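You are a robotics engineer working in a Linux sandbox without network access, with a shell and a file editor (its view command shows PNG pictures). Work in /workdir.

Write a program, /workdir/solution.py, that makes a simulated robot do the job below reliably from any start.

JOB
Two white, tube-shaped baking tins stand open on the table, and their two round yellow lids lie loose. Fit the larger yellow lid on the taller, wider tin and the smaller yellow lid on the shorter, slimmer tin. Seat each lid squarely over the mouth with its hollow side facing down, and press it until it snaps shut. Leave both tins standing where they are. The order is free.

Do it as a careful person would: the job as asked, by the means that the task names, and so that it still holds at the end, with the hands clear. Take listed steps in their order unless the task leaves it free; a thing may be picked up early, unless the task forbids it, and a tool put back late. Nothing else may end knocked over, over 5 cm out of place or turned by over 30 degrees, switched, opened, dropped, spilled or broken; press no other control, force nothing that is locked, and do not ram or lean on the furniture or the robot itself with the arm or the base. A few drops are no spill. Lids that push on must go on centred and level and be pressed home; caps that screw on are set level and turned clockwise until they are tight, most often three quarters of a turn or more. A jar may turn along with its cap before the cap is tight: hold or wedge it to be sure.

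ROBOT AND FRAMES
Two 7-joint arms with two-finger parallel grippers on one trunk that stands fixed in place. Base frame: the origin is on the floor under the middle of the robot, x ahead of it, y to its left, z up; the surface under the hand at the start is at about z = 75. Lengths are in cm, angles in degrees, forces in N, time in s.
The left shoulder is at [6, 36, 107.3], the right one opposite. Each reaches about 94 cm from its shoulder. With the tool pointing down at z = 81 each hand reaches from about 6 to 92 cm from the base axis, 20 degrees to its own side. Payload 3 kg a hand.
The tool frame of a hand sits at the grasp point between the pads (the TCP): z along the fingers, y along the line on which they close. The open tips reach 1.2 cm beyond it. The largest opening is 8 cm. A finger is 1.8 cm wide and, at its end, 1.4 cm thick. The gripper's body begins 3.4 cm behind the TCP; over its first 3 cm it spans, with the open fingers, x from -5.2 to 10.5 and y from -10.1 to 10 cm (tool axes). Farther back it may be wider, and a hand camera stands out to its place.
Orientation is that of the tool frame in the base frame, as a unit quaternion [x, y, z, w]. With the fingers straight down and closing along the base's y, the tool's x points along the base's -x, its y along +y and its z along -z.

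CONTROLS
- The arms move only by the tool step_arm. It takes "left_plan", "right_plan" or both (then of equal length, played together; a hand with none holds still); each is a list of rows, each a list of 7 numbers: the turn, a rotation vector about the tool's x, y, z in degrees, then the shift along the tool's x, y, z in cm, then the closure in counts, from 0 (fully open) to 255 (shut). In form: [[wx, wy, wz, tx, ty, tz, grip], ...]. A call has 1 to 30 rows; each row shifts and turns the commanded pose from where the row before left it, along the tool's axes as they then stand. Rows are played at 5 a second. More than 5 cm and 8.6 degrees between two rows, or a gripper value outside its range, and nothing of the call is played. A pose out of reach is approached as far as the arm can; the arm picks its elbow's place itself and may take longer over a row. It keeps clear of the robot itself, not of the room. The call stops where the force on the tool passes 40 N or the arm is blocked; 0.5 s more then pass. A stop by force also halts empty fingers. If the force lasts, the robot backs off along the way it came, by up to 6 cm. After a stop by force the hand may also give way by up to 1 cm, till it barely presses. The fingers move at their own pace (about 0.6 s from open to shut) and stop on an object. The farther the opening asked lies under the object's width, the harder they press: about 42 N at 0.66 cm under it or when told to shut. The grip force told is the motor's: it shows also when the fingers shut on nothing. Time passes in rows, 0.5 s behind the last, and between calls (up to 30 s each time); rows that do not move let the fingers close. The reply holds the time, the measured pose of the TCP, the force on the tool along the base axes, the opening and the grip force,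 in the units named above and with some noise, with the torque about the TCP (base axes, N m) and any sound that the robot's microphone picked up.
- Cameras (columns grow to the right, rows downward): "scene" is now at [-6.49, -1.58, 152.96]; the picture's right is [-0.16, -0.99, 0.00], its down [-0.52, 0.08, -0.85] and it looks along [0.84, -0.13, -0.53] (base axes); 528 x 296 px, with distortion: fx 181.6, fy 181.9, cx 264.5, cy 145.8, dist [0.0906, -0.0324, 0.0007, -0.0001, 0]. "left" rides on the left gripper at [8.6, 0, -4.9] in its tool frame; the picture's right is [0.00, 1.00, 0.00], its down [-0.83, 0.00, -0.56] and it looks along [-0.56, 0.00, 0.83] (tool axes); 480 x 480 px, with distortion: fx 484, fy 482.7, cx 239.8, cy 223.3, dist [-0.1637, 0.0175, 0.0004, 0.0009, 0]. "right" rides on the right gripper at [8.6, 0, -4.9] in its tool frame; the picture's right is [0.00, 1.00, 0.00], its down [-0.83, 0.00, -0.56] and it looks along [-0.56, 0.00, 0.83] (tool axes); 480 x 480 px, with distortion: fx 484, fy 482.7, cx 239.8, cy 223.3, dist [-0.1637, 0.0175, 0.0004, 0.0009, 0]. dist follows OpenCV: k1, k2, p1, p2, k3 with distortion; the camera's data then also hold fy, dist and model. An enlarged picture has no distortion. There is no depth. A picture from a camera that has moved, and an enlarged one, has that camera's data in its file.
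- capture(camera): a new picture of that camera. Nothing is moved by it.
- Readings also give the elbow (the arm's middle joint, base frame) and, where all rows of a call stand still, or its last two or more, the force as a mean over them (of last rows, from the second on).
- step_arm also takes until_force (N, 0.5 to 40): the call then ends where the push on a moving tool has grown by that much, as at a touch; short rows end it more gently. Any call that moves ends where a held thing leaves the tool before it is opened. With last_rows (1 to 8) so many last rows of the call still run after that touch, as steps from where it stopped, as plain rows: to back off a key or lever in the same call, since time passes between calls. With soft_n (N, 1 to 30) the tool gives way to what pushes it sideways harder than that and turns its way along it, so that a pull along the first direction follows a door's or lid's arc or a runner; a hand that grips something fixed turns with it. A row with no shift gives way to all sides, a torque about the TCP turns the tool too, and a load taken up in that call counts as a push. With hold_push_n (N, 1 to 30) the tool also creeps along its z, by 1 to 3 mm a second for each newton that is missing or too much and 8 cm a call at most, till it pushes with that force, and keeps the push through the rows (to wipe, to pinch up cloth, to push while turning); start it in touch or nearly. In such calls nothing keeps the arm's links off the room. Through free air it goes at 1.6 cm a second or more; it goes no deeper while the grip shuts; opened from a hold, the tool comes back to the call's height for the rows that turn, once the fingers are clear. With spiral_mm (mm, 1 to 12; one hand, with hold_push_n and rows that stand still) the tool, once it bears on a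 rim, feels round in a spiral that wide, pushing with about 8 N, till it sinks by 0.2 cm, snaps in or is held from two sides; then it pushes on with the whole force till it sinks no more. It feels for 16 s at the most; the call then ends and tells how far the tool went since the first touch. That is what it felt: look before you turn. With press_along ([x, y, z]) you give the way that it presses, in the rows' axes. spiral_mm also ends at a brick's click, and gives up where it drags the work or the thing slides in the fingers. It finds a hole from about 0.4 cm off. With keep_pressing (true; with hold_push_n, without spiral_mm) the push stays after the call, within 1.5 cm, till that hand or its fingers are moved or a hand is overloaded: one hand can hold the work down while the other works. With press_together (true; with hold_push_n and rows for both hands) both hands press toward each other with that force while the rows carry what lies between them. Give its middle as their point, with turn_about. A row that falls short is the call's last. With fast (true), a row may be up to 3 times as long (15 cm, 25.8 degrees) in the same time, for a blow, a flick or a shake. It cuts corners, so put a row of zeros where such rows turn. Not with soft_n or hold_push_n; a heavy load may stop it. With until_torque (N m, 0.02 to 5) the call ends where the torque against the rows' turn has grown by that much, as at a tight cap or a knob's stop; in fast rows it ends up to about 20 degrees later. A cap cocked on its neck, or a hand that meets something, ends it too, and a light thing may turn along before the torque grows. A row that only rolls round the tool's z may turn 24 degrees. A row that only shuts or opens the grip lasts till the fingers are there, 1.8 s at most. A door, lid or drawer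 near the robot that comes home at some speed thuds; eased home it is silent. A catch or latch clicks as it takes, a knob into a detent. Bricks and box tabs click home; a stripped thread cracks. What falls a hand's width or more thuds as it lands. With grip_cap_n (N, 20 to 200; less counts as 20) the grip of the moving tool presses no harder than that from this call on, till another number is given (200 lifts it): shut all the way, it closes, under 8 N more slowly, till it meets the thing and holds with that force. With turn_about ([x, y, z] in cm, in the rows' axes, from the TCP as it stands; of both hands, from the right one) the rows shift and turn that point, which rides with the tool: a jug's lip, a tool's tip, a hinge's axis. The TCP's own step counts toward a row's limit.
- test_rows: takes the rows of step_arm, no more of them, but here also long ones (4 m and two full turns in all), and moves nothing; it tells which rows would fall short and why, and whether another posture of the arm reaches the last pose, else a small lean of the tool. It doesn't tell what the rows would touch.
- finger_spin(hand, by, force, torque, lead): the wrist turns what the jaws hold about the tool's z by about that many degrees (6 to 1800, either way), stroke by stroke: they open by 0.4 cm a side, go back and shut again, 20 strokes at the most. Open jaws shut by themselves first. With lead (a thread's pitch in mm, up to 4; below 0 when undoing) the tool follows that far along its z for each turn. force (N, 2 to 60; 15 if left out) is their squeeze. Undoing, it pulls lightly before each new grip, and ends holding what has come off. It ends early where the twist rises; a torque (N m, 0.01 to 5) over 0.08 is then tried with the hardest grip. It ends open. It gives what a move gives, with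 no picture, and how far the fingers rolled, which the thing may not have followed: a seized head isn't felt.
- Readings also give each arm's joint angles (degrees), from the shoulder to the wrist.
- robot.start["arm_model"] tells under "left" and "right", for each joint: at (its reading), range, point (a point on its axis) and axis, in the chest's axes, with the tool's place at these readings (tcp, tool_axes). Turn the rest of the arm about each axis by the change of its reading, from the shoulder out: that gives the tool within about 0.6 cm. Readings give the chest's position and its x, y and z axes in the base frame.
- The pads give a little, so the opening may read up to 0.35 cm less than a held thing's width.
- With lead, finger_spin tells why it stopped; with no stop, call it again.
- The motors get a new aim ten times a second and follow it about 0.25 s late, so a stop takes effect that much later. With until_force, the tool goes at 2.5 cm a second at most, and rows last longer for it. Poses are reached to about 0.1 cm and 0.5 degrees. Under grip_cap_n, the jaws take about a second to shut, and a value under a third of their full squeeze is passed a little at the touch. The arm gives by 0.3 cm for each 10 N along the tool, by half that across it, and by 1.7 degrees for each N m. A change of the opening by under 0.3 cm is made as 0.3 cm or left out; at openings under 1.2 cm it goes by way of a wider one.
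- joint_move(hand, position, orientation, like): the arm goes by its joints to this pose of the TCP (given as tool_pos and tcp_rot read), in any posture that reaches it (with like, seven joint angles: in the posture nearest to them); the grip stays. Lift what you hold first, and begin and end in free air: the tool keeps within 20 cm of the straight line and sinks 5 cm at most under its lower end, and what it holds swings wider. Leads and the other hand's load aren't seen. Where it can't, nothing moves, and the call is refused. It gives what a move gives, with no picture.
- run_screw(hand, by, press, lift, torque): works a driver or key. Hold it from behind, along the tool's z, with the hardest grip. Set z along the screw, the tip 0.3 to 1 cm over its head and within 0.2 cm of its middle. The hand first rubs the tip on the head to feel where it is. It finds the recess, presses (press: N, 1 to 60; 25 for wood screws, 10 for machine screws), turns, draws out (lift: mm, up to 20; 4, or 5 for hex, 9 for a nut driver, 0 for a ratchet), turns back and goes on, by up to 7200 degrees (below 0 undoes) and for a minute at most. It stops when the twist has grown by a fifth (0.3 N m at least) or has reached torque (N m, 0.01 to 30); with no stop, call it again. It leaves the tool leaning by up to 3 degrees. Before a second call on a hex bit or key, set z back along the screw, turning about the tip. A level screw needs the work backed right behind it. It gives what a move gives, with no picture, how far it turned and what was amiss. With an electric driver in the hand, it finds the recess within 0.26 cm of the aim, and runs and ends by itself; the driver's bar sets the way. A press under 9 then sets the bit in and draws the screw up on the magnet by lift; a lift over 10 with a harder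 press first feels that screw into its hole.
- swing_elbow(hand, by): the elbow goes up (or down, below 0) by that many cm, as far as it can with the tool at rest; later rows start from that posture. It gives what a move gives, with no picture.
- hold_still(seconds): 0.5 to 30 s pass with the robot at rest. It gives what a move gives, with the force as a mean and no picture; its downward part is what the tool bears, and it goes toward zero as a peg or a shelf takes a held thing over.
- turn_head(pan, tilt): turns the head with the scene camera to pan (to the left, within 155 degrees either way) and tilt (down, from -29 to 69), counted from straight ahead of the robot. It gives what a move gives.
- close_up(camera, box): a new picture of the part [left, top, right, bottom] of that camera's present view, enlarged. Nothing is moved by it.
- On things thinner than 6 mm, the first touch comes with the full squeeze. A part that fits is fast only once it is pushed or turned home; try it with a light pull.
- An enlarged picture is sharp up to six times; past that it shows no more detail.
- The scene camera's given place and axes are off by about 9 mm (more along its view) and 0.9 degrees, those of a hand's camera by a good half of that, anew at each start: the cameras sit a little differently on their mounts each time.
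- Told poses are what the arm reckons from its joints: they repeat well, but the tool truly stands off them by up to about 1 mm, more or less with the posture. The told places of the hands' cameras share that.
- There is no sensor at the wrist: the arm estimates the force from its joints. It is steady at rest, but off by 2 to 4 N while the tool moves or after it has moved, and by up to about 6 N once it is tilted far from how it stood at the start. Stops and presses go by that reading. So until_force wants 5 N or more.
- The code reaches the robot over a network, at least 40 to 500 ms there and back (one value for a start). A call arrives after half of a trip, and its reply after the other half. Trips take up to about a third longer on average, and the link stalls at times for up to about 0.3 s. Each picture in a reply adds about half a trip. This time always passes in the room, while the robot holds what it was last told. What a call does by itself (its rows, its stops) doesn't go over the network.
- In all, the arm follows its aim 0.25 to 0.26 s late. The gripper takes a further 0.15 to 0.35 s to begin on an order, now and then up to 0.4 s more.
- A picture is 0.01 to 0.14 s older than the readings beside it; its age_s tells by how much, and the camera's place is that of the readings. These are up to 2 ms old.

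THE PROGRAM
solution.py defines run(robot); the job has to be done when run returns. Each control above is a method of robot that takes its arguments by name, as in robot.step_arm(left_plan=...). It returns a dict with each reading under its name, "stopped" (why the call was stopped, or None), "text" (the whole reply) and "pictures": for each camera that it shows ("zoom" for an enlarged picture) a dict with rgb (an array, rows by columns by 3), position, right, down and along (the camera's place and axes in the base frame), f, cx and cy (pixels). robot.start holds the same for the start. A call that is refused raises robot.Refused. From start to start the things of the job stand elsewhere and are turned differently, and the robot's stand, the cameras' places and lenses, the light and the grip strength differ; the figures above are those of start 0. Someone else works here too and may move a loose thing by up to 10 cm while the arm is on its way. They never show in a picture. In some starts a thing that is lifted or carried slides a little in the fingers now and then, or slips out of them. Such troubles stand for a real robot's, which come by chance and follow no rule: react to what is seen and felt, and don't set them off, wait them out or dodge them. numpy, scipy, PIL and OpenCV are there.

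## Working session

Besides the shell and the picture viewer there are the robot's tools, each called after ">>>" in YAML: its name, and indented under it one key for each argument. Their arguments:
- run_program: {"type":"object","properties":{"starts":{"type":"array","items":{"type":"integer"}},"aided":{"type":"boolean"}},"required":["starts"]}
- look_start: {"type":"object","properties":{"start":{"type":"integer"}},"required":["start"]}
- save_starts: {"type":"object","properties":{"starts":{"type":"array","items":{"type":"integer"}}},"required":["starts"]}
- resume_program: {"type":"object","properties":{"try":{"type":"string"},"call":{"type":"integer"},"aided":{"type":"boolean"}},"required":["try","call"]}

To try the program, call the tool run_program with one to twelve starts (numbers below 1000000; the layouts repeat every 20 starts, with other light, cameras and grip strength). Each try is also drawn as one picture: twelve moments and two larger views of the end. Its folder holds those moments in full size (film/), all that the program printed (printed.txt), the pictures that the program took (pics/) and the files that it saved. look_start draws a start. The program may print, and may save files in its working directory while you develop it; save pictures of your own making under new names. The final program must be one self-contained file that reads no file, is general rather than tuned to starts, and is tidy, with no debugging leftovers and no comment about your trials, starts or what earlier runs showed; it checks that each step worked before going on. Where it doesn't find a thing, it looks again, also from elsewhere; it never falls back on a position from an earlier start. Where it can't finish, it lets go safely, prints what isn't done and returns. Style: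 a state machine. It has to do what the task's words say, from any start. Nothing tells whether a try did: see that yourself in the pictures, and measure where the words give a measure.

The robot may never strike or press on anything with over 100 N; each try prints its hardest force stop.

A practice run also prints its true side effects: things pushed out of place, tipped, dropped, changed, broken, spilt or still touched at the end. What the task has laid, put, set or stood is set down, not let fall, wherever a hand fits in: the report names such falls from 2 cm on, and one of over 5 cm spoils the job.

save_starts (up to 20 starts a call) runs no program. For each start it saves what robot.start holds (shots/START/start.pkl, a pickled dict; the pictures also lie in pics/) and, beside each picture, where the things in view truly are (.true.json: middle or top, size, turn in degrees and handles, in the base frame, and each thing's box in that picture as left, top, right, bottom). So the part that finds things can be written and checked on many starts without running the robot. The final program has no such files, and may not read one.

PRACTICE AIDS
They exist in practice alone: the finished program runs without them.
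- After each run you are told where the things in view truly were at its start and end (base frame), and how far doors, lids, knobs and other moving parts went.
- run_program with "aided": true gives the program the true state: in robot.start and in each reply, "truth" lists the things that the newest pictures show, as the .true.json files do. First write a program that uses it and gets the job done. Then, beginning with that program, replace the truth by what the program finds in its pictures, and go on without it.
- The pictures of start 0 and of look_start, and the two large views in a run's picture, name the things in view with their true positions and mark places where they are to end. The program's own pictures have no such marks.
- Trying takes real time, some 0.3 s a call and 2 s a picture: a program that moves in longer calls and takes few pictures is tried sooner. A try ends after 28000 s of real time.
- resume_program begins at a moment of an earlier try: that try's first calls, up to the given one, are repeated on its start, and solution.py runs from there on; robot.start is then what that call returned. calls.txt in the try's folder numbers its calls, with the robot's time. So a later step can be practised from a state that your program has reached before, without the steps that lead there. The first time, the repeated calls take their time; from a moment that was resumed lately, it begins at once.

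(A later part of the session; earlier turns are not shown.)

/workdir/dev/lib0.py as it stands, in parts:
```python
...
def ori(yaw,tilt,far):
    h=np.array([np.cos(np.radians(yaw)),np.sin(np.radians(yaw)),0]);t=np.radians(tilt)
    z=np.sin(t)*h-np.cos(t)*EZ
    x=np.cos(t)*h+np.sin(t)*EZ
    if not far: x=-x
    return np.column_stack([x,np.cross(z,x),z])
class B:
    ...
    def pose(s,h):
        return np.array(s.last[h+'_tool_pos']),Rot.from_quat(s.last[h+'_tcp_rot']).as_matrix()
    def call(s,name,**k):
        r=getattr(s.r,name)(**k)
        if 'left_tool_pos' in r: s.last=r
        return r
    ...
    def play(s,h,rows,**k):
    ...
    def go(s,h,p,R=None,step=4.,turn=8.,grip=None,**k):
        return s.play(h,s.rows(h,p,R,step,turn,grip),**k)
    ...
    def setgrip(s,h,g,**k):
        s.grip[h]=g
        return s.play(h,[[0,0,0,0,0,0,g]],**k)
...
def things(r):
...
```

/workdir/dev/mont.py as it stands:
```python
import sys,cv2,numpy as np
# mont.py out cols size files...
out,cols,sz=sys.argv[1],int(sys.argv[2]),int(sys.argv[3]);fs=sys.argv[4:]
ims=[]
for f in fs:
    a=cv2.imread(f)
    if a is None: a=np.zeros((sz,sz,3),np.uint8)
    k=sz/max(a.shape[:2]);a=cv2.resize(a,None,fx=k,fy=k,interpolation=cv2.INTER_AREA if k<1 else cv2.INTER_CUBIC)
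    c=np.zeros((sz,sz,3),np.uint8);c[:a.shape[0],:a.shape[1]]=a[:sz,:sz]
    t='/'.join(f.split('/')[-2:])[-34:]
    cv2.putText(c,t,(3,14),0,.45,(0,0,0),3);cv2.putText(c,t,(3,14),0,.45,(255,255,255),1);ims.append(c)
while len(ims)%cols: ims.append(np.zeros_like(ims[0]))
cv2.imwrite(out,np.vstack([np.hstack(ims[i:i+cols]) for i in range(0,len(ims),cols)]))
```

View /tmp/m.png

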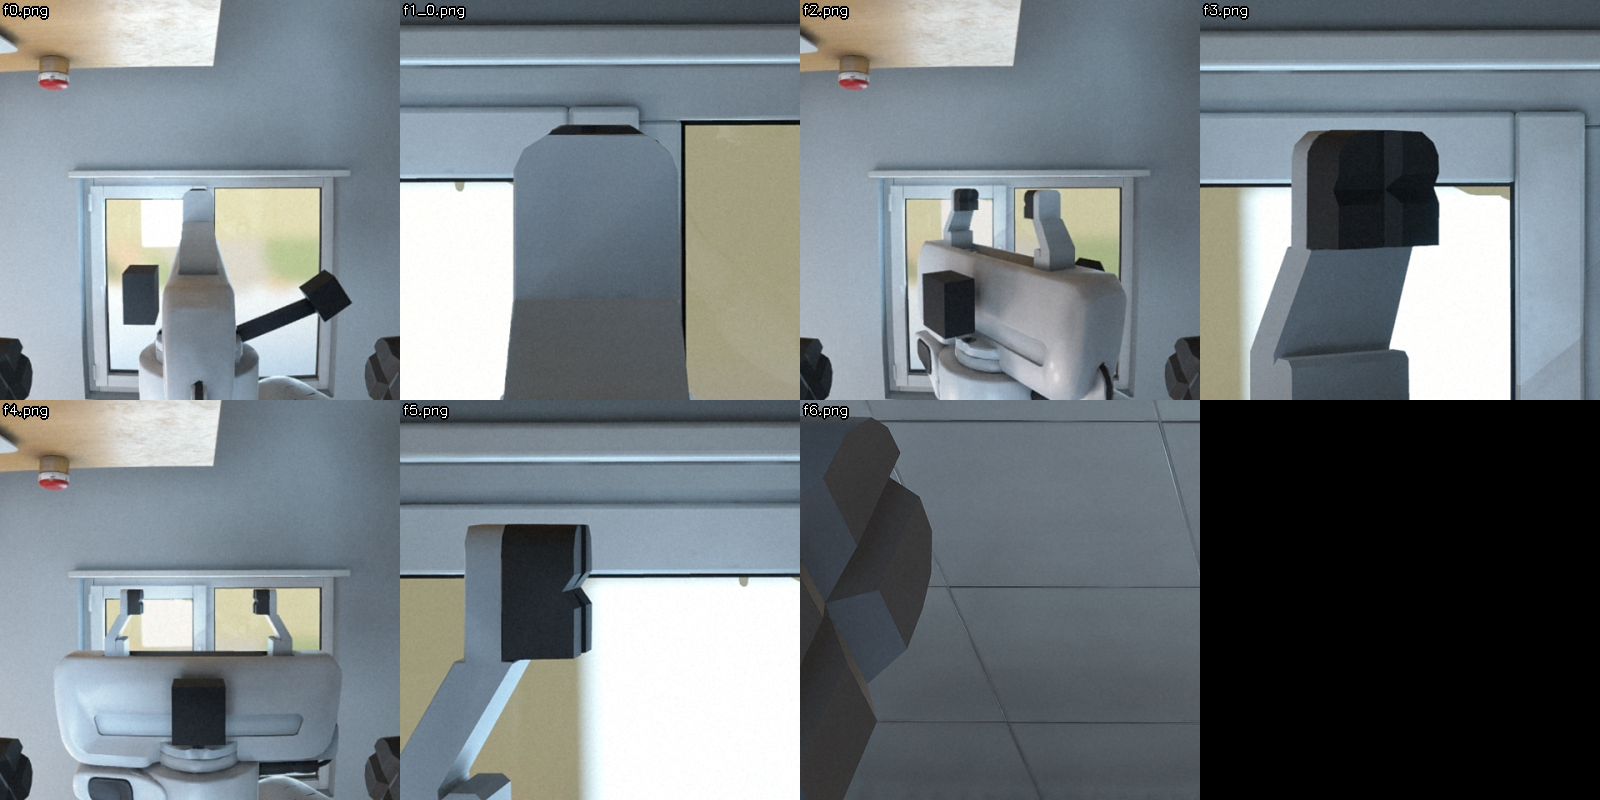

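```bash
cd /workdir/dev && cat > e7.py <<'EOF'
def run(robot):
    b=B(robot)
    L=things(robot.start)['L'];c=np.array(L['centre']);c0=c.copy()
    h='left'
    b.go(h,[*b.cmd[h][0][:2],105]);b.go(h,[*c[:2],100],ori(0,0,False))
    b.go(h,[*c[:2],84],ori(0,0,False))
    rng=np.random.default_rng(int(abs(robot.start['left_tool_pos'][0])*100))
    for k in range(14):
        back=c[0]>c0[0]+1
        yaw=rng.uniform(-12,12)+(-5 if c[1]>c0[1] else 5)*(-1 if back else 1)
        tilt=0 if back else rng.choice([0,18,18])
        d=np.array([np.cos(np.radians(yaw)),np.sin(np.radians(yaw)),0])*(-1 if back else 1)
        R=ori(yaw,tilt,False)
        t=np.radians(tilt)
        lead=1.2*np.sin(t)+.9*np.cos(t)
        z=75+1.2*np.cos(t)+.9*np.sin(t)+.25
        p=c-(lead+2.3)*d;p[2]=z
        rows=b.rows(h,p+[0,0,3],R,grip=0);b.play(h,rows)
        b.go(h,p,R,step=1)
        p=c-(lead+1.1)*d;p[2]=z
        b.go(h,p,R,step=.2)
        L=things(b.last).get('L') or things(b.call('capture',camera=h))['L']
        off=(np.array(L['centre'])-b.pose(h)[0])@d-lead
        r=b.setgrip(h,255,grip_cap_n=20)
        w=r['left_width'];g=r['left_grip_force']
        r=b.call('hold_still',seconds=1.5)
        L2=things(r).get('L') or things(b.call('capture',camera=h))['L']
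        print('k',k,'back',int(back),'tilt',tilt,'rel %.1f'%((L['yaw']+90-yaw)%90),'off %.2f'%off,'w',w,g,r['left_width'],r['left_grip_force'],'turned',L2['yaw']-L['yaw'])
        b.setgrip(h,0)
        b.go(h,p-.5*d+[0,0,3.5],R,step=2)
        L=things(b.last).get('L') or things(b.call('capture',camera=h))['L']
        c=np.array(L['centre'])
EOF
cat lib0.py e7.py > ../solution.py
```

```text
(no output)
```

>>> run_program:
  starts: [0,5,9,6]
  aided: true

```text
start 0: the program ran to its end; ended at 163 s after 101 calls; force stops 0; side effects: none; picture: runs/008_start0/film.png
truly, at the start (base frame, cm): cocoa tin middle [78.7, -5.6, 81.3], turned 48.0 degrees; empty baking powder tin middle [68.4, -22.2, 80.0], turned -119.0 degrees; lid middle [65.0, 16.0, 75.9], turned -90.0 degrees; lid middle [63.0, -12.0, 75.9], turned -90.0 degrees; lid middle [87.0, 27.0, 85.3], turned -80.0 degrees; choc spread jar middle [87.0, 27.0, 80.5], turned -80.0 degrees; teaspoon middle [85.0, 15.0, 75.7], turned -15.0 degrees
truly, at the end (base frame, cm): cocoa tin middle [78.7, -5.6, 81.3], turned 48.0 degrees; empty baking powder tin middle [68.4, -22.2, 80.0], turned -119.0 degrees; lid middle [64.6, 16.2, 75.9], turned -112.0 degrees; teaspoon middle [85.0, 15.0, 75.7], turned -15.0 degrees; choc spread jar middle [87.0, 27.0, 80.5], turned -80.0 degrees; lid middle [87.0, 27.0, 85.3], turned -80.0 degrees; lid middle [63.0, -12.0, 75.9], turned -90.0 degrees; mug middle [103.9, 1.3, 79.8], turned -20.0 degrees; salt drum middle [111.5, 15.5, 84.0], turned -65.0 degrees; kitchen scale middle [99.0, 46.0, 75.9], turned -86.0 degrees; salt drum lid middle [111.5, 15.5, 92.8], turned -65.0 degrees
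k 0 back 0 tilt 0 rel 73.4 off 1.37 w 7.46 17.1 7.44 17.3 turned 5.0
k 1 back 0 tilt 0 rel 10.6 off 1.33 w 7.87 17.4 7.87 17.6 turned 0.0
k 2 back 0 tilt 18 rel 19.3 off 1.42 w 0.0 0.1 0.0 0.1 turned -23.0
k 3 back 1 tilt 0 rel 83.1 off 1.37 w 7.37 15.9 7.27 16.7 turned -4.0
k 4 back 1 tilt 0 rel 77.2 off 1.37 w 7.75 16.4 4.8 0.0 turned 7.0
k 5 back 0 tilt 18 rel 73.6 off 1.47 w 6.19 0.0 2.06 0.1 turned -2.0
k 6 back 1 tilt 0 rel 77.5 off 1.30 w 7.27 16.5 3.07 0.0 turned 7.0
k 7 back 1 tilt 0 rel 71.6 off 1.40 w 7.39 16.8 7.32 17.6 turned 7.0
k 8 back 1 tilt 0 rel 87.4 off 1.46 w 7.22 19.5 7.2 20.0 turned -8.0
k 9 back 1 tilt 0 rel 82.0 off 1.33 w 0.0 7.0 0.0 6.9 turned -16.0
k 10 back 0 tilt 18 rel 68.6 off 1.46 w 7.87 18.5 7.87 18.7 turned 0.0
k 11 back 0 tilt 18 rel 66.4 off 1.46 w 7.87 18.9 7.87 19.4 turned 0.0
k 12 back 0 tilt 18 rel 61.5 off 1.36 w 0.0 32.4 0.0 32.0 turned -14.0
k 13 back 1 tilt 0 rel 50.9 off 1.33 w 7.15 15.8 2.9 0.1 turned 18.0

start 5: the program ran to its end; ended at 170 s after 101 calls; force stops 0; side effects: none; picture: runs/008_start5/film.png
truly, at the start (base frame, cm): cocoa tin middle [88.0, 11.2, 81.3], turned -149.0 degrees; empty baking powder tin middle [63.4, -22.9, 80.0], turned 39.0 degrees; lid middle [65.0, 26.0, 75.9], turned -90.0 degrees; lid middle [87.0, 37.0, 85.3], turned -80.0 degrees; choc spread jar middle [87.0, 37.0, 80.5], turned -80.0 degrees; teaspoon middle [85.0, 25.0, 75.7], turned -15.0 degrees; lid middle [63.0, -2.0, 75.9], turned -90.0 degrees
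truly, at the end (base frame, cm): cocoa tin middle [88.0, 11.2, 81.3], turned -149.0 degrees; empty baking powder tin middle [63.4, -22.9, 80.0], turned 39.0 degrees; lid middle [68.5, 26.3, 75.9], turned -33.0 degrees; teaspoon middle [85.0, 25.0, 75.7], turned -15.0 degrees; choc spread jar middle [87.0, 37.0, 80.5], turned -80.0 degrees; lid middle [87.0, 37.0, 85.3], turned -80.0 degrees; kitchen scale tare button middle [90.8, 49.9, 76.9], slid to -0.0 (shut 0.0, open 0.2); lid middle [63.0, -2.0, 75.9], turned -90.0 degrees; mug middle [103.9, 11.3, 79.8], turned -20.0 degrees; kitchen scale middle [99.0, 56.0, 75.9], turned -86.0 degrees; salt drum middle [111.5, 25.5, 84.0], turned -65.0 degrees; salt drum lid middle [111.5, 25.5, 92.8], turned -65.0 degrees
truly, parts that move: kitchen scale tare button slides from 0 (shut) to 2 (open) mm: -0 at the start, -0 to -0 on the way, -0 at the end
k 0 back 0 tilt 0 rel 90.0 off 1.38 w 7.92 18.1 7.92 17.4 turned 0.0
k 1 back 0 tilt 0 rel 0.3 off 1.41 w 7.92 18.1 7.92 17.9 turned 0.0
k 2 back 0 tilt 18 rel 2.3 off 1.45 w 0.0 26.5 0.0 26.4 turned 11.0
k 3 back 1 tilt 0 rel 10.1 off 1.39 w 6.51 0.1 0.0 5.6 turned 2.0
k 4 back 0 tilt 18 rel 86.0 off 1.40 w 0.0 0.1 0.0 0.1 turned -11.0
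k 5 back 1 tilt 0 rel 80.6 off 1.36 w 6.44 0.0 0.0 0.0 turned -1.0
k 6 back 0 tilt 0 rel 76.1 off 1.35 w 6.51 0.1 0.0 6.4 turned -3.0
k 7 back 1 tilt 0 rel 3.6 off 1.52 w 0.0 19.7 0.0 19.7 turned 19.0
k 8 back 0 tilt 18 rel 13.5 off 1.39 w 0.0 26.9 0.0 26.2 turned -12.0
k 9 back 1 tilt 0 rel 82.0 off 1.42 w 0.0 27.0 0.0 26.3 turned 3.0
k 10 back 0 tilt 18 rel 4.5 off 1.36 w 0.0 26.6 0.0 26.7 turned 23.0
k 11 back 1 tilt 0 rel 28.3 off 1.40 w 6.08 0.2 0.0 0.0 turned 8.0
k 12 back 0 tilt 0 rel 46.1 off 1.59 w 0.0 0.0 0.0 0.1 turned 16.0
k 13 back 1 tilt 0 rel 42.0 off 1.48 w 7.92 17.5 7.92 17.9 turned 0.0

start 9: the program ran to its end; ended at 183 s after 101 calls; force stops 0; side effects: none; picture: runs/008_start9/film.png
truly, at the start (base frame, cm): cocoa tin middle [82.9, 1.6, 81.3], turned -25.0 degrees; empty baking powder tin middle [56.5, -30.5, 80.0], turned -105.0 degrees; lid middle [65.0, 21.0, 75.9], turned -90.0 degrees; lid middle [63.0, -7.0, 75.9], turned -90.0 degrees; lid middle [87.0, 32.0, 85.3], turned -80.0 degrees; teaspoon middle [85.0, 20.0, 75.7], turned -15.0 degrees; choc spread jar middle [87.0, 32.0, 80.5], turned -80.0 degrees
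truly, at the end (base frame, cm): cocoa tin middle [82.9, 1.6, 81.3], turned -25.0 degrees; empty baking powder tin middle [56.5, -30.5, 80.0], turned -105.0 degrees; lid middle [66.0, 20.4, 75.9], turned -82.0 degrees; teaspoon middle [85.0, 20.0, 75.7], turned -15.0 degrees; lid middle [63.0, -7.0, 75.9], turned -90.0 degrees; choc spread jar middle [87.0, 32.0, 80.5], turned -80.0 degrees; lid middle [87.0, 32.0, 85.3], turned -80.0 degrees
k 0 back 0 tilt 18 rel 6.5 off 1.37 w 0.0 19.8 0.0 19.6 turned -1.0
k 1 back 1 tilt 0 rel 0.2 off 1.50 w 7.88 19.5 7.88 20.3 turned 0.0
k 2 back 1 tilt 0 rel 3.1 off 1.48 w 0.0 12.1 0.0 11.5 turned 7.0
k 3 back 0 tilt 18 rel 2.4 off 1.39 w 6.97 19.4 6.97 19.4 turned 9.0
k 4 back 0 tilt 18 rel 5.9 off 1.41 w 0.0 19.6 0.0 19.6 turned 21.0
k 5 back 1 tilt 0 rel 33.0 off 1.38 w 6.25 0.2 1.08 0.2 turned 10.0
k 6 back 0 tilt 18 rel 49.7 off 1.43 w 0.0 14.8 0.0 14.1 turned 25.0
k 7 back 1 tilt 0 rel 64.4 off 1.54 w 0.0 26.9 0.0 27.2 turned -16.0
k 8 back 1 tilt 0 rel 61.4 off 1.41 w 0.0 11.3 0.0 11.5 turned -19.0
k 9 back 0 tilt 18 rel 40.0 off 1.34 w 0.0 19.8 0.0 19.8 turned 5.0
k 10 back 1 tilt 0 rel 48.9 off 1.44 w 6.34 0.1 0.88 0.1 turned 9.0
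k 11 back 0 tilt 18 rel 59.2 off 1.34 w 0.0 20.1 0.0 20.0 turned -29.0
k 12 back 1 tilt 0 rel 16.0 off 1.41 w 0.0 7.3 0.0 7.7 turned -10.0
k 13 back 0 tilt 18 rel 10.1 off 1.36 w 0.0 20.2 0.0 21.2 turned -4.0

start 6: the program ran to its end; ended at 202 s after 101 calls; force stops 0; side effects: none; picture: runs/008_start6/film.png
truly, at the start (base frame, cm): cocoa tin middle [86.7, 5.7, 81.3], turned 149.0 degrees; empty baking powder tin middle [66.6, -21.2, 80.0], turned 109.0 degrees; lid middle [65.0, 21.0, 75.9], turned -90.0 degrees; lid middle [63.0, -7.0, 75.9], turned -90.0 degrees; lid middle [87.0, 32.0, 85.3], turned -80.0 degrees
truly, at the end (base frame, cm): cocoa tin middle [86.7, 5.7, 81.3], turned 149.0 degrees; empty baking powder tin middle [66.6, -21.2, 80.0], turned 109.0 degrees; lid middle [65.3, 21.6, 75.9], turned 16.0 degrees; teaspoon middle [85.0, 20.0, 75.7], turned -15.0 degrees; choc spread jar middle [87.0, 32.0, 80.5], turned -80.0 degrees; lid middle [87.0, 32.0, 85.3], turned -80.0 degrees; lid middle [63.0, -7.0, 75.9], turned -90.0 degrees; mug middle [103.9, 6.3, 79.8], turned -20.0 degrees; salt drum middle [111.5, 20.5, 84.0], turned -65.0 degrees; kitchen scale middle [99.0, 51.0, 75.9], turned -86.0 degrees; salt drum lid middle [111.5, 20.5, 92.8], turned -65.0 degrees
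k 0 back 0 tilt 0 rel 77.6 off 1.37 w 0.0 29.8 0.0 30.5 turned 3.0
k 1 back 1 tilt 0 rel 80.3 off 1.32 w 6.29 0.1 1.84 0.0 turned 2.0
k 2 back 0 tilt 18 rel 6.9 off 1.45 w 0.0 0.1 0.0 0.1 turned 12.0
k 3 back 1 tilt 0 rel 23.1 off 1.32 w 7.9 19.5 7.9 19.3 turned 0.0
k 4 back 1 tilt 0 rel 6.0 off 1.33 w 0.02 0.0 0.02 0.2 turned -5.0
k 5 back 0 tilt 18 rel 12.3 off 1.37 w 0.02 0.1 0.02 0.0 turned 6.0
k 6 back 1 tilt 0 rel 24.3 off 1.41 w 7.9 20.3 7.9 20.7 turned 0.0
k 7 back 1 tilt 0 rel 30.9 off 1.35 w 6.38 0.1 1.6 0.0 turned 8.0
k 8 back 0 tilt 18 rel 44.0 off 1.49 w 7.87 17.0 7.87 16.4 turned 0.0
k 9 back 0 tilt 18 rel 24.3 off 1.50 w 7.87 16.5 7.87 16.9 turned 0.0
k 10 back 0 tilt 18 rel 30.8 off 1.40 w 0.02 0.0 0.02 0.0 turned 15.0
k 11 back 1 tilt 0 rel 49.3 off 1.42 w 0.0 0.0 0.0 0.1 turned 21.0
k 12 back 0 tilt 18 rel 70.7 off 1.51 w 0.0 0.0 0.0 0.0 turned 19.0
k 13 back 1 tilt 0 rel 4.9 off 1.35 w 0.0 0.0 0.0 0.1 turned 17.0
```

```bash
cd /workdir/dev && cat > e8.py <<'EOF'
def cur(b,key,h):
    return things(b.last).get(key) or things(b.call('capture',camera=h)).get(key)
def carry(b,h,key,p,R):
    def rel():
        L=cur(b,key,h)
        if L is None: return 'unseen'
        return '%s t%s y%s w%.2f'%(np.round(L['centre']-b.pose(h)[0],1),L['tilt'],L['yaw'],b.last[h+'_width'])
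    prev=None
    sgn=1 if h=='left' else -1
    for k,q in enumerate([[0,0,1],[0,0,3],[0,0,8],[0,0,20],[-5,5*sgn,20],[5,-8*sgn,20],[8,-12*sgn,22],[8,-12*sgn,17],[0,0,20],[5,-8*sgn,20],[0,0,20],[0,0,3],[0,0,0]]):
        r=b.go(h,p+q,R,step=1.5)
        L=cur(b,key,h)
        v=np.r_[L['centre']-b.pose(h)[0],L['tilt']/15] if L else np.zeros(4)
        if prev is None or np.abs(v-prev).max()>.17 or r['stopped']: print(key,k,r['time'],rel(),r['stopped'],[l for l in r['text'].split('\n') if 'heard' in l]);prev=v
        if r[h+'_width']<5: print('LOST',L);return
    print(key,'end',rel())
def run(robot):
    b=B(robot)
    for key,h in (('L','left'),('l','right')):
        L=cur(b,key,'scene');c=np.array(L['centre'])
        tilt=18 if key=='L' else 0
        R=ori(0,tilt,False);t=np.radians(tilt);d=np.array([1.,0,0])
        b.go(h,[*b.cmd[h][0][:2],105]);b.go(h,[*c[:2],100],R)
        b.go(h,[c[0]-2,c[1],93],R)
        for i in range(3):
            L=cur(b,key,h);c=np.array(L['centre'])
            lead=1.2*np.sin(t)+.9*np.cos(t);z=75+1.2*np.cos(t)+.9*np.sin(t)+.25
            p=c-(lead+2.3)*d*(key=='L');p[2]=z
            b.go(h,p+[0,0,3],R)
            L2=cur(b,key,h)
            if np.abs(np.array(L2['centre'])-c).max()<.15: break
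            print('MOVED',L,L2)
        b.go(h,p,R,step=1)
        if key=='L':
            p=c-(lead+1.1)*d;p[2]=z
            b.go(h,p,R,step=.2)
        r=b.setgrip(h,255,grip_cap_n=30)
        if r[h+'_width']>6: carry(b,h,key,p,R)
        else: print('no grip',key)
        b.setgrip(h,0)
        b.go(h,b.cmd[h][0]+[-1,0,4]);b.go(h,[50,36 if h=='left' else -36,105],ori(0,0,False)) if 0 else None
        b.go(h,[*b.cmd[h][0][:2],105]);b.go(h,[50,36 if h=='left' else -36,105],ori(0,0,False))
    T0=things(robot.start);T1=things(b.call('capture',camera='scene'))
    for k in 'Tt':
        if k in T0 and k in T1 and np.abs(np.array(T0[k]['centre'])-T1[k]['centre']).max()>.15: print('TIN MOVED',T0[k],T1[k])
EOF
cat lib0.py e8.py > ../solution.py
```

```text
(no output)
```

>>> run_program:
  starts: [0,3,4,5,6,9,12,16,19,20,23,25]
  aided: true

```text
start 0: the program ran to its end; ended at 80 s after 48 calls; force stops 1, the hardest at 40 N; side effects: none; picture: runs/009_start0/film.png
truly, at the start (base frame, cm): cocoa tin middle [78.7, -5.6, 81.3], turned 48.0 degrees; empty baking powder tin middle [68.4, -22.2, 80.0], turned -119.0 degrees; lid middle [65.0, 16.0, 75.9], turned -90.0 degrees; lid middle [63.0, -12.0, 75.9], turned -90.0 degrees; lid middle [87.0, 27.0, 85.3], turned -80.0 degrees; choc spread jar middle [87.0, 27.0, 80.5], turned -80.0 degrees; teaspoon middle [85.0, 15.0, 75.7], turned -15.0 degrees
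truly, at the end (base frame, cm): cocoa tin middle [78.7, -5.6, 81.3], turned 48.0 degrees; empty baking powder tin middle [68.4, -22.2, 80.0], turned -119.0 degrees; lid middle [65.2, 16.0, 75.9], turned -91.0 degrees; lid middle [63.1, -11.8, 75.9], turned -90.0 degrees; lid middle [87.0, 27.0, 85.3], turned -80.0 degrees
L 0 11.2 [ 2.7  0.  -0.8] t0 y-90.0 w7.85 None []
L end [ 2.7  0.  -0.8] t0 y-90.0 w7.85
l 0 49.5 [-0.   0.  -0.6] t0 y-90.0 w6.77 None []
l 12 72.9 [-0.   0.1 -0.6] t0 y-90.0 w6.77 stopped in row 3 (right hand): the force on the tool passed its limit at 40 N (the readings are from after the stop); the commanded pose is now the measured one []
l end [-0.   0.1 -0.6] t0 y-90.0 w6.77

start 3: the program crashed; ended at 44 s after 29 calls; force stops 0; side effects: none; picture: runs/009_start3/film.png
truly, at the start (base frame, cm): cocoa tin middle [80.3, -5.7, 81.3], turned -34.0 degrees; empty baking powder tin middle [72.9, -43.1, 80.0], turned 49.0 degrees; lid middle [65.0, 16.0, 75.9], turned -90.0 degrees; lid middle [63.0, -12.0, 75.9], turned -90.0 degrees
truly, at the end (base frame, cm): 
L 0 10.9 [ 2.6  0.  -0.9] t0 y-90.0 w7.87 None []
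L 10 29.9 [  8.5  -6.4 -18.1] t134 y-172.0 w7.28 stopped in row 7 (left hand): the held thing left the tool; the commanded pose is now the measured one ['heard: thud']
L 11 33.0 unseen None []
LOST None
Traceback (most recent call last):
  File "solution.py", line 111, in run
    L=cur(b,key,h);c=np.array(L['centre'])
                              ~^^^^^^^^^^
TypeError: 'NoneType' object is not subscriptable

start 4: the program ran to its end; ended at 70 s after 46 calls; force stops 0; side effects: none; picture: runs/009_start4/film.png
truly, at the start (base frame, cm): cocoa tin middle [66.8, 7.4, 81.3], turned 175.0 degrees; empty baking powder tin middle [48.5, -32.8, 80.0], turned -32.0 degrees; lid middle [43.0, 3.0, 75.9], turned -90.0 degrees; lid middle [45.0, 31.0, 75.9], turned -90.0 degrees; lid middle [67.0, 42.0, 85.3], turned -80.0 degrees; teaspoon middle [65.0, 30.0, 75.7], turned -15.0 degrees; choc spread jar middle [67.0, 42.0, 80.5], turned -80.0 degrees; mug middle [83.9, 16.3, 79.8], turned -20.0 degrees; checked tea towel middle [77.9, -15.7, 75.2], its own corners [[72.0, -34.5, 75.1], [71.9, -34.4, 75.3], [97.4, -18.5, 75.3], [97.5, -18.6, 75.1]], 51% lying open
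truly, at the end (base frame, cm): 
L 0 11.9 [ 2.6  0.  -0.9] t0 y-90.0 w7.87 None []
L end [ 2.6  0.  -0.8] t0 y-90.0 w7.87
l 0 48.4 [ 0.1  0.  -0.5] t0 y-90.0 w6.77 None []
l 7 60.2 [  0.9  -2.7 -14.7] t80 y-146.0 w5.21 stopped in row 4 (right hand): the held thing left the tool; the commanded pose is now the measured one ['heard: thud']
l 8 62.8 unseen None []
LOST None

start 5: the program ran to its end; ended at 67 s after 42 calls; force stops 0; side effects: none; picture: runs/009_start5/film.png
truly, at the start (base frame, cm): cocoa tin middle [88.0, 11.2, 81.3], turned -149.0 degrees; empty baking powder tin middle [63.4, -22.9, 80.0], turned 39.0 degrees; lid middle [65.0, 26.0, 75.9], turned -90.0 degrees; lid middle [87.0, 37.0, 85.3], turned -80.0 degrees; choc spread jar middle [87.0, 37.0, 80.5], turned -80.0 degrees; teaspoon middle [85.0, 25.0, 75.7], turned -15.0 degrees; lid middle [63.0, -2.0, 75.9], turned -90.0 degrees
truly, at the end (base frame, cm): cocoa tin middle [88.0, 11.2, 81.3], turned -149.0 degrees; empty baking powder tin middle [63.4, -22.9, 80.0], turned 39.0 degrees; lid middle [66.7, 21.0, 75.9], turned -87.0 degrees; lid middle [87.0, 37.0, 85.3], turned -80.0 degrees; choc spread jar middle [87.0, 37.0, 80.5], turned -80.0 degrees
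truly, parts that move: kitchen scale tare button slides from 0 (shut) to 2 (open) mm: -0 at the start, -0 to -0 on the way, -0 at the end
L 0 10.6 [ 2.6 -0.  -0.8] t0 y-90.0 w7.84 None []
L 5 19.9 [  1.1   2.  -17.7] t54 y-100.0 w6.20 stopped in row 11 (left hand): the held thing left the tool; the commanded pose is now the measured one ['heard: thud']
L 6 21.3 [ -4.    7.  -22.8] t0 y-87.0 w0.00 None []
LOST {'name': 'lid', 'centre': [66.7, 21.0, 75.9], 'size': [8.6, 8.6, 1.8], 'yaw': -87.0, 'tilt': 0, 'foot_top_z': [75.0, 76.8]}
l 0 36.4 [ 0.  -0.  -0.6] t0 y-90.0 w6.79 None []
l end [-0.1  0.  -0.6] t0 y-90.0 w6.79

start 6: the program crashed; ended at 33 s after 21 calls; force stops 0; side effects: none; picture: runs/009_start6/film.png
truly, at the start (base frame, cm): cocoa tin middle [86.7, 5.7, 81.3], turned 149.0 degrees; empty baking powder tin middle [66.6, -21.2, 80.0], turned 109.0 degrees; lid middle [65.0, 21.0, 75.9], turned -90.0 degrees; lid middle [63.0, -7.0, 75.9], turned -90.0 degrees; lid middle [87.0, 32.0, 85.3], turned -80.0 degrees
truly, at the end (base frame, cm): 
L 0 12.5 [ 2.7  0.  -0.8] t0 y-90.0 w7.85 None []
L 5 21.5 [  8.8   0.2 -19.6] t163 y-112.0 w7.26 stopped in row 5 (left hand): the held thing left the tool; the commanded pose is now the measured one ['heard: thud']
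L 6 24.4 unseen None []
LOST None
Traceback (most recent call last):
  File "solution.py", line 105, in run
    L=cur(b,key,'scene');c=np.array(L['centre'])
                                    ~^^^^^^^^^^
TypeError: 'NoneType' object is not subscriptable

start 9: the program ran to its end; ended at 56 s after 37 calls; force stops 0; side effects: none; picture: runs/009_start9/film.png
truly, at the start (base frame, cm): cocoa tin middle [82.9, 1.6, 81.3], turned -25.0 degrees; empty baking powder tin middle [56.5, -30.5, 80.0], turned -105.0 degrees; lid middle [65.0, 21.0, 75.9], turned -90.0 degrees; lid middle [63.0, -7.0, 75.9], turned -90.0 degrees; lid middle [87.0, 32.0, 85.3], turned -80.0 degrees; teaspoon middle [85.0, 20.0, 75.7], turned -15.0 degrees; choc spread jar middle [87.0, 32.0, 80.5], turned -80.0 degrees
truly, at the end (base frame, cm): cocoa tin middle [82.9, 1.6, 81.3], turned -25.0 degrees; empty baking powder tin middle [56.5, -30.5, 80.0], turned -105.0 degrees; lid middle [64.2, 20.9, 75.9], turned -86.0 degrees; lid middle [87.0, 32.0, 85.3], turned -80.0 degrees; choc spread jar middle [87.0, 32.0, 80.5], turned -80.0 degrees
L 0 10.8 [ 2.7 -0.  -1.1] t10 y-90.0 w7.97 None []
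L 3 15.0 [  1.6  -0.1 -13.1] t0 y-86.0 w7.04 stopped in row 3 (left hand): the held thing left the tool; the commanded pose is now the measured one []
L 4 17.0 [  6.5  -5.1 -20.7] t0 y-86.0 w0.00 None []
LOST {'name': 'lid', 'centre': [64.2, 20.9, 75.9], 'size': [8.6, 8.6, 1.8], 'yaw': -86.0, 'tilt': 0, 'foot_top_z': [75.0, 76.8]}
l 0 32.9 [ 0.1  0.  -0.5] t0 y-90.0 w6.79 None []
l 8 47.4 [  1.3   5.  -19.2] t0 y-72.0 w5.85 stopped in row 8 (right hand): the held thing left the tool; the commanded pose is now the measured one ['heard: thud']
l 9 49.1 [ -2.1  -0.4 -20.5] t0 y-72.0 w0.00 None []
LOST {'name': 'lid', 'centre': [65.9, 0.6, 75.9], 'size': [6.8, 6.8, 1.8], 'yaw': -72.0, 'tilt': 0, 'foot_top_z': [75.0, 76.8]}

start 12: the program ran to its end; ended at 86 s after 48 calls; force stops 0; side effects: none; picture: runs/009_start12/film.png
truly, at the start (base frame, cm): cocoa tin middle [75.7, 9.0, 81.3], turned 169.0 degrees; empty baking powder tin middle [55.4, -25.2, 80.0], turned 113.0 degrees; lid middle [65.0, 26.0, 75.9], turned -90.0 degrees; lid middle [87.0, 37.0, 85.3], turned -80.0 degrees; lid middle [63.0, -2.0, 75.9], turned -90.0 degrees; choc spread jar middle [87.0, 37.0, 80.5], turned -80.0 degrees; teaspoon middle [85.0, 25.0, 75.7], turned -15.0 degrees
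truly, at the end (base frame, cm): cocoa tin middle [75.7, 9.0, 81.3], turned 169.0 degrees; empty baking powder tin middle [55.4, -25.2, 80.0], turned 113.0 degrees; lid middle [65.2, 26.0, 75.9], turned -90.0 degrees; lid middle [87.0, 37.0, 85.3], turned -80.0 degrees; choc spread jar middle [87.0, 37.0, 80.5], turned -80.0 degrees
truly, parts that move: kitchen scale tare button slides from 0 (shut) to 2 (open) mm: -0 at the start, -0 to -0 on the way, -0 at the end
L 0 11.8 [ 2.7  0.  -0.8] t0 y-90.0 w7.85 None []
L end [ 2.7  0.  -0.8] t0 y-90.0 w7.85
l 0 53.8 [ 0.   0.  -0.5] t0 y-90.0 w6.79 None []
l end [ 0.   0.1 -0.5] t0 y-90.0 w6.79

start 16: the program ran to its end; ended at 81 s after 48 calls; force stops 0; side effects: none; picture: runs/009_start16/film.png
truly, at the start (base frame, cm): cocoa tin middle [78.8, 8.8, 81.3], turned -32.0 degrees; empty baking powder tin middle [73.7, -30.7, 80.0], turned 39.0 degrees; lid middle [70.0, 21.0, 75.9], turned -90.0 degrees; lid middle [68.0, -7.0, 75.9], turned -90.0 degrees; lid middle [92.0, 32.0, 85.3], turned -80.0 degrees
truly, at the end (base frame, cm): cocoa tin middle [78.8, 8.8, 81.3], turned -32.0 degrees; empty baking powder tin middle [73.7, -30.7, 80.0], turned 39.0 degrees; lid middle [70.4, 21.0, 75.9], turned -89.0 degrees; lid middle [67.2, -8.0, 75.9], turned -90.0 degrees
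truly, parts that move: kitchen scale tare button slides from 0 (shut) to 2 (open) mm: -0 at the start, -0 to -0 on the way, -0 at the end
L 0 10.6 [ 2.7 -0.  -0.8] t0 y-89.0 w7.85 None []
L 1 11.7 [ 2.8 -0.  -0.7] t3 y-89.0 w7.79 None []
L 12 33.6 [ 2.8 -0.  -0.8] t0 y-89.0 w7.77 None []
L end [ 2.8 -0.  -0.8] t0 y-89.0 w7.77
l 0 50.6 [-0.   0.1 -0.5] t0 y-90.0 w6.77 None []
l end [-0.   0.1 -0.5] t0 y-90.0 w6.77

start 19: the program ran to its end; ended at 85 s after 48 calls; force stops 0; side effects: none; picture: runs/009_start19/film.png
truly, at the start (base frame, cm): cocoa tin middle [84.4, -5.8, 81.3], turned -156.0 degrees; empty baking powder tin middle [67.1, -31.8, 80.0], turned -167.0 degrees; lid middle [60.0, 16.0, 75.9], turned -90.0 degrees; lid middle [58.0, -12.0, 75.9], turned -90.0 degrees; lid middle [82.0, 27.0, 85.3], turned -80.0 degrees; choc spread jar middle [82.0, 27.0, 80.5], turned -80.0 degrees; teaspoon middle [80.0, 15.0, 75.7], turned -15.0 degrees
truly, at the end (base frame, cm): cocoa tin middle [84.4, -5.8, 81.3], turned -156.0 degrees; empty baking powder tin middle [67.1, -31.8, 80.0], turned -167.0 degrees; lid middle [60.2, 16.1, 75.9], turned -90.0 degrees; lid middle [58.1, -12.1, 75.9], turned -90.0 degrees; lid middle [82.0, 27.0, 85.3], turned -80.0 degrees; choc spread jar middle [82.0, 27.0, 80.5], turned -80.0 degrees
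truly, parts that move: kitchen scale tare button slides from 0 (shut) to 2 (open) mm: -0 at the start, -0 to -0 on the way, -0 at the end
L 0 11.1 [ 2.6  0.  -0.8] t0 y-90.0 w7.86 None []
L end [ 2.6  0.  -0.8] t0 y-90.0 w7.86
l 0 52.6 [-0.  -0.  -0.5] t0 y-90.0 w6.78 None []
l end [ 0.  -0.1 -0.5] t0 y-90.0 w6.78

start 20: the program ran to its end; ended at 77 s after 48 calls; force stops 0; side effects: none; picture: runs/009_start20/film.png
truly, at the start (base frame, cm): cocoa tin middle [78.7, -5.6, 81.3], turned 48.0 degrees; empty baking powder tin middle [68.4, -22.2, 80.0], turned -119.0 degrees; lid middle [87.0, 27.0, 85.3], turned -80.0 degrees; lid middle [63.0, -12.0, 75.9], turned -90.0 degrees; lid middle [65.0, 16.0, 75.9], turned -90.0 degrees; choc spread jar middle [87.0, 27.0, 80.5], turned -80.0 degrees; teaspoon middle [85.0, 15.0, 75.7], turned -15.0 degrees; kitchen scale tare button middle [90.8, 39.9, 76.9], slid to -0.0 (shut 0.0, open 0.2)
truly, at the end (base frame, cm): cocoa tin middle [78.7, -5.6, 81.3], turned 48.0 degrees; empty baking powder tin middle [68.4, -22.2, 80.0], turned -119.0 degrees; lid middle [65.2, 16.1, 75.9], turned -90.0 degrees; lid middle [63.0, -11.9, 75.9], turned -90.0 degrees; lid middle [87.0, 27.0, 85.3], turned -80.0 degrees
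truly, parts that move: kitchen scale tare button slides from 0 (shut) to 2 (open) mm: -0 at the start, -0 to -0 on the way, -0 at the end
L 0 10.0 [ 2.6 -0.  -0.9] t0 y-90.0 w7.84 None []
L end [ 2.7  0.  -0.8] t0 y-90.0 w7.84
l 0 48.5 [-0.   0.1 -0.5] t0 y-90.0 w6.78 None []
l end [-0.   0.1 -0.5] t0 y-90.0 w6.78

start 23: the program crashed; ended at 0 s after 1 calls; force stops 0; side effects: none; picture: runs/009_start23/film.png
truly, at the start (base frame, cm): cocoa tin middle [80.3, -5.7, 81.3], turned -34.0 degrees; empty baking powder tin middle [72.9, -43.1, 80.0], turned 49.0 degrees; lid middle [63.0, -12.0, 75.9], turned -90.0 degrees
truly, at the end (base frame, cm): cocoa tin middle [80.3, -5.7, 81.3], turned -34.0 degrees; empty baking powder tin middle [72.9, -43.1, 80.0], turned 49.0 degrees; lid middle [63.0, -12.0, 75.9], turned -90.0 degrees
Traceback (most recent call last):
  File "solution.py", line 105, in run
    L=cur(b,key,'scene');c=np.array(L['centre'])
                                    ~^^^^^^^^^^
TypeError: 'NoneType' object is not subscriptable

start 25: the program ran to its end; ended at 78 s after 48 calls; force stops 0; side effects: none; picture: runs/009_start25/film.png
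truly, at the start (base frame, cm): cocoa tin middle [88.0, 11.2, 81.3], turned -149.0 degrees; empty baking powder tin middle [63.4, -22.9, 80.0], turned 39.0 degrees; lid middle [65.0, 26.0, 75.9], turned -90.0 degrees; lid middle [63.0, -2.0, 75.9], turned -90.0 degrees
truly, at the end (base frame, cm): cocoa tin middle [88.0, 11.2, 81.3], turned -149.0 degrees; empty baking powder tin middle [63.4, -22.9, 80.0], turned 39.0 degrees; lid middle [65.3, 26.0, 75.9], turned -90.0 degrees; lid middle [87.0, 37.0, 85.3], turned -80.0 degrees; choc spread jar middle [87.0, 37.0, 80.5], turned -80.0 degrees
L 0 10.8 [ 2.7  0.  -0.8] t0 y-90.0 w7.87 None []
L end [ 2.7  0.1 -0.8] t0 y-90.0 w7.84
l 0 48.9 [ 0.   0.  -0.7] t0 y-90.0 w6.75 None []
l end [ 0.   0.  -0.6] t0 y-90.0 w6.75
```

```bash
cd /workdir/runs; ls 009_start3/film 009_start4/film 009_start6/film; python3 ../dev/mont.py /tmp/m.png 3 560 $(for s in 3 4 6; do ls 009_start$s/film/*.png | tail -3; done); cat 009_start4/calls.txt | tail -22 | tr '\n' ';'
```

```text
009_start3/film:
00_0s.png
01_5s.png
02_5s.png
03_11s.png
04_17s.png
05_23s.png
06_23s.png
07_30s.png
08_36s.png
09_41s.png
10_41s.png
11_44s.png

009_start4/film:
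00_0s.png
01_7s.png
02_18s.png
03_24s.png
04_30s.png
05_35s.png
06_46s.png
07_53s.png
08_59s.png
09_64s.png
10_70s.png
11_70s.png

009_start6/film:
00_0s.png
01_6s.png
02_6s.png
03_11s.png
04_18s.png
05_18s.png
06_24s.png
07_24s.png
08_29s.png
09_33s.png
10_33s.png
11_33s.png
25 40.4 s step_arm;26 42.6 s step_arm;27 43.5 s step_arm;28 44.9 s step_arm;29 46.1 s step_arm;30 47.7 s step_arm;31 48.4 s step_arm;32 49.4 s step_arm;33 50.8 s step_arm;34 53.0 s step_arm;35 54.5 s step_arm;36 57.3 s step_arm;37 58.7 s step_arm;38 60.2 s step_arm;39 62.8 s step_arm;40 62.9 s capture;41 63.0 s capture;42 64.4 s step_arm;43 65.4 s step_arm;44 66.3 s step_arm;45 69.7 s step_arm;46 69.8 s capture;
```

View /tmp/m.png

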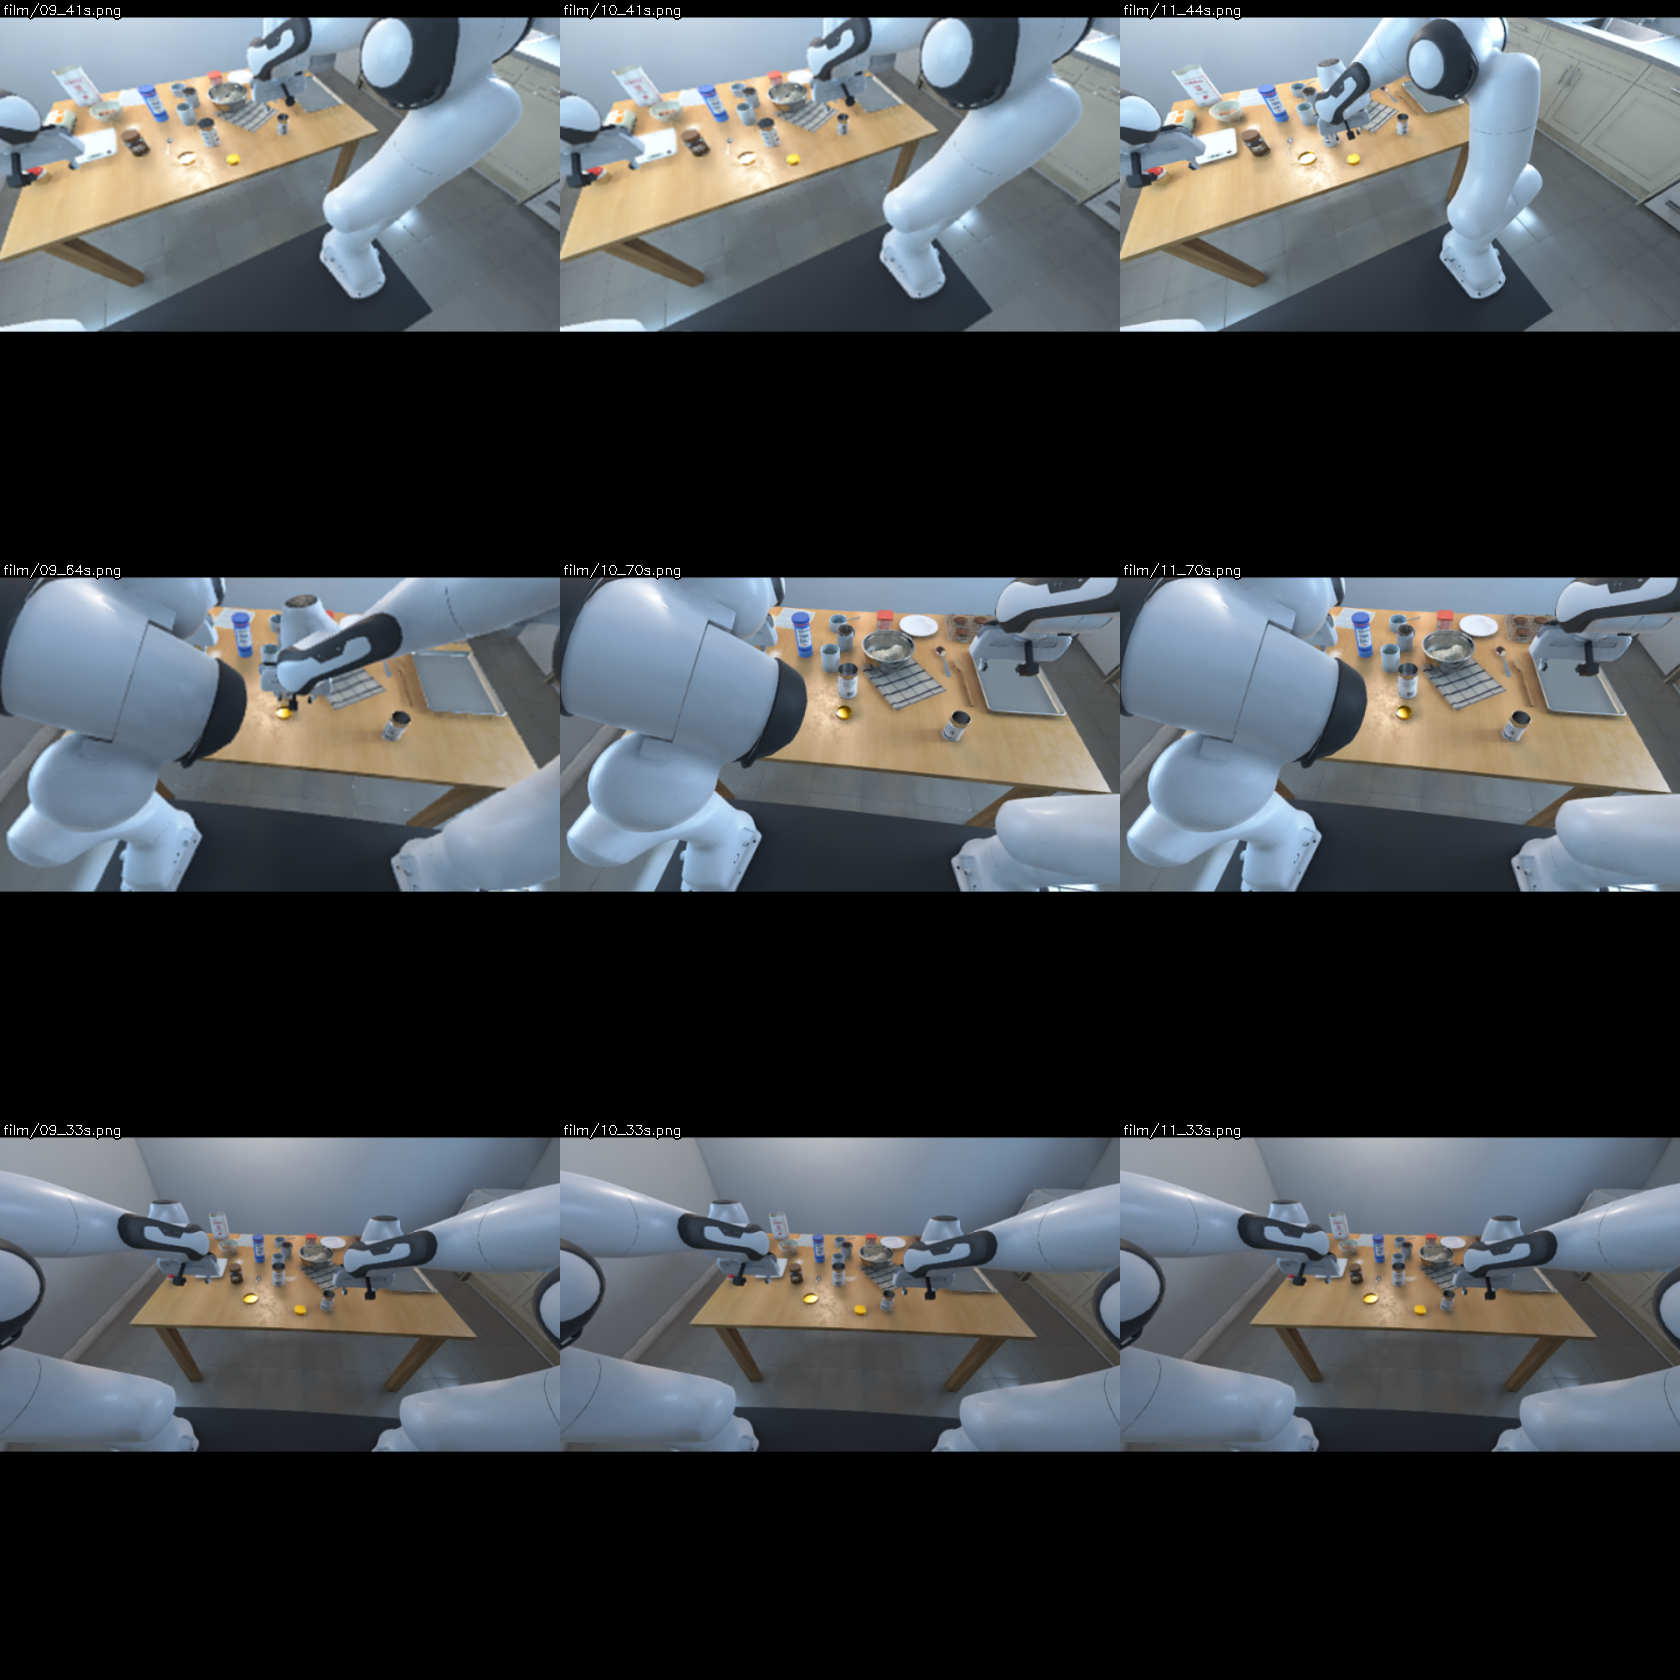

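```bash
cd /workdir/dev && cat > e9.py <<'EOF'
def cur(b,key,h):
    return things(b.last).get(key) or things(b.call('capture',camera=h)).get(key)
def run(robot):
    b=B(robot)
    key,h='l','right'
    R=ori(0,0,False)
    b.go(h,[*b.cmd[h][0][:2],105]);b.go(h,[52,-8,105],R)
    L=cur(b,key,h);c=np.array(L['centre'])
    b.go(h,[c[0],c[1],96],R)
    for attempt in range(3):
        L=things(b.call('capture',camera=h)).get(key)
        if L is None or L['tilt']>5: print('not flat',L);break
        if attempt==0 and np.abs(c-L['centre']).max()>.2: print('MOVED',c,L)
        c=np.array(L['centre']);p=np.array([c[0],c[1],76.45])
        b.go(h,p+[0,0,3],R);b.go(h,p,R,step=1)
        r=b.setgrip(h,255,grip_cap_n=200);t0=r['time']
        b.call('capture',camera=h)
        prev=None;lost=False
        for k,q in enumerate([[0,0,1],[0,0,3],[0,0,8],[0,0,14]]+[[0,4,14],[0,4,18],[0,-4,18],[0,-4,14]]*4+[[0,0,14],[0,0,3],[0,0,.1]]):
            r=b.go(h,p+q,R,step=1.5)
            L=things(r).get(key)
            v=np.r_[L['centre']-b.pose(h)[0],L['tilt']/15,L['yaw']/20] if L else np.zeros(5)
            if prev is None or np.abs(v-prev).max()>.17 or r['stopped']:
                print(attempt,k,'%.1f'%(r['time']-t0),np.round(v[:3],1),L and (L['tilt'],L['yaw']),r[h+'_width'],r[h+'_grip_force'],(r['stopped'] or '')[:60]);prev=v
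            if r['stopped']: lost=True;break
        b.setgrip(h,0);b.go(h,[c[0],c[1],96],R)
        if not lost: break
EOF
cat lib0.py e9.py > ../solution.py
```

```text
(no output)
```

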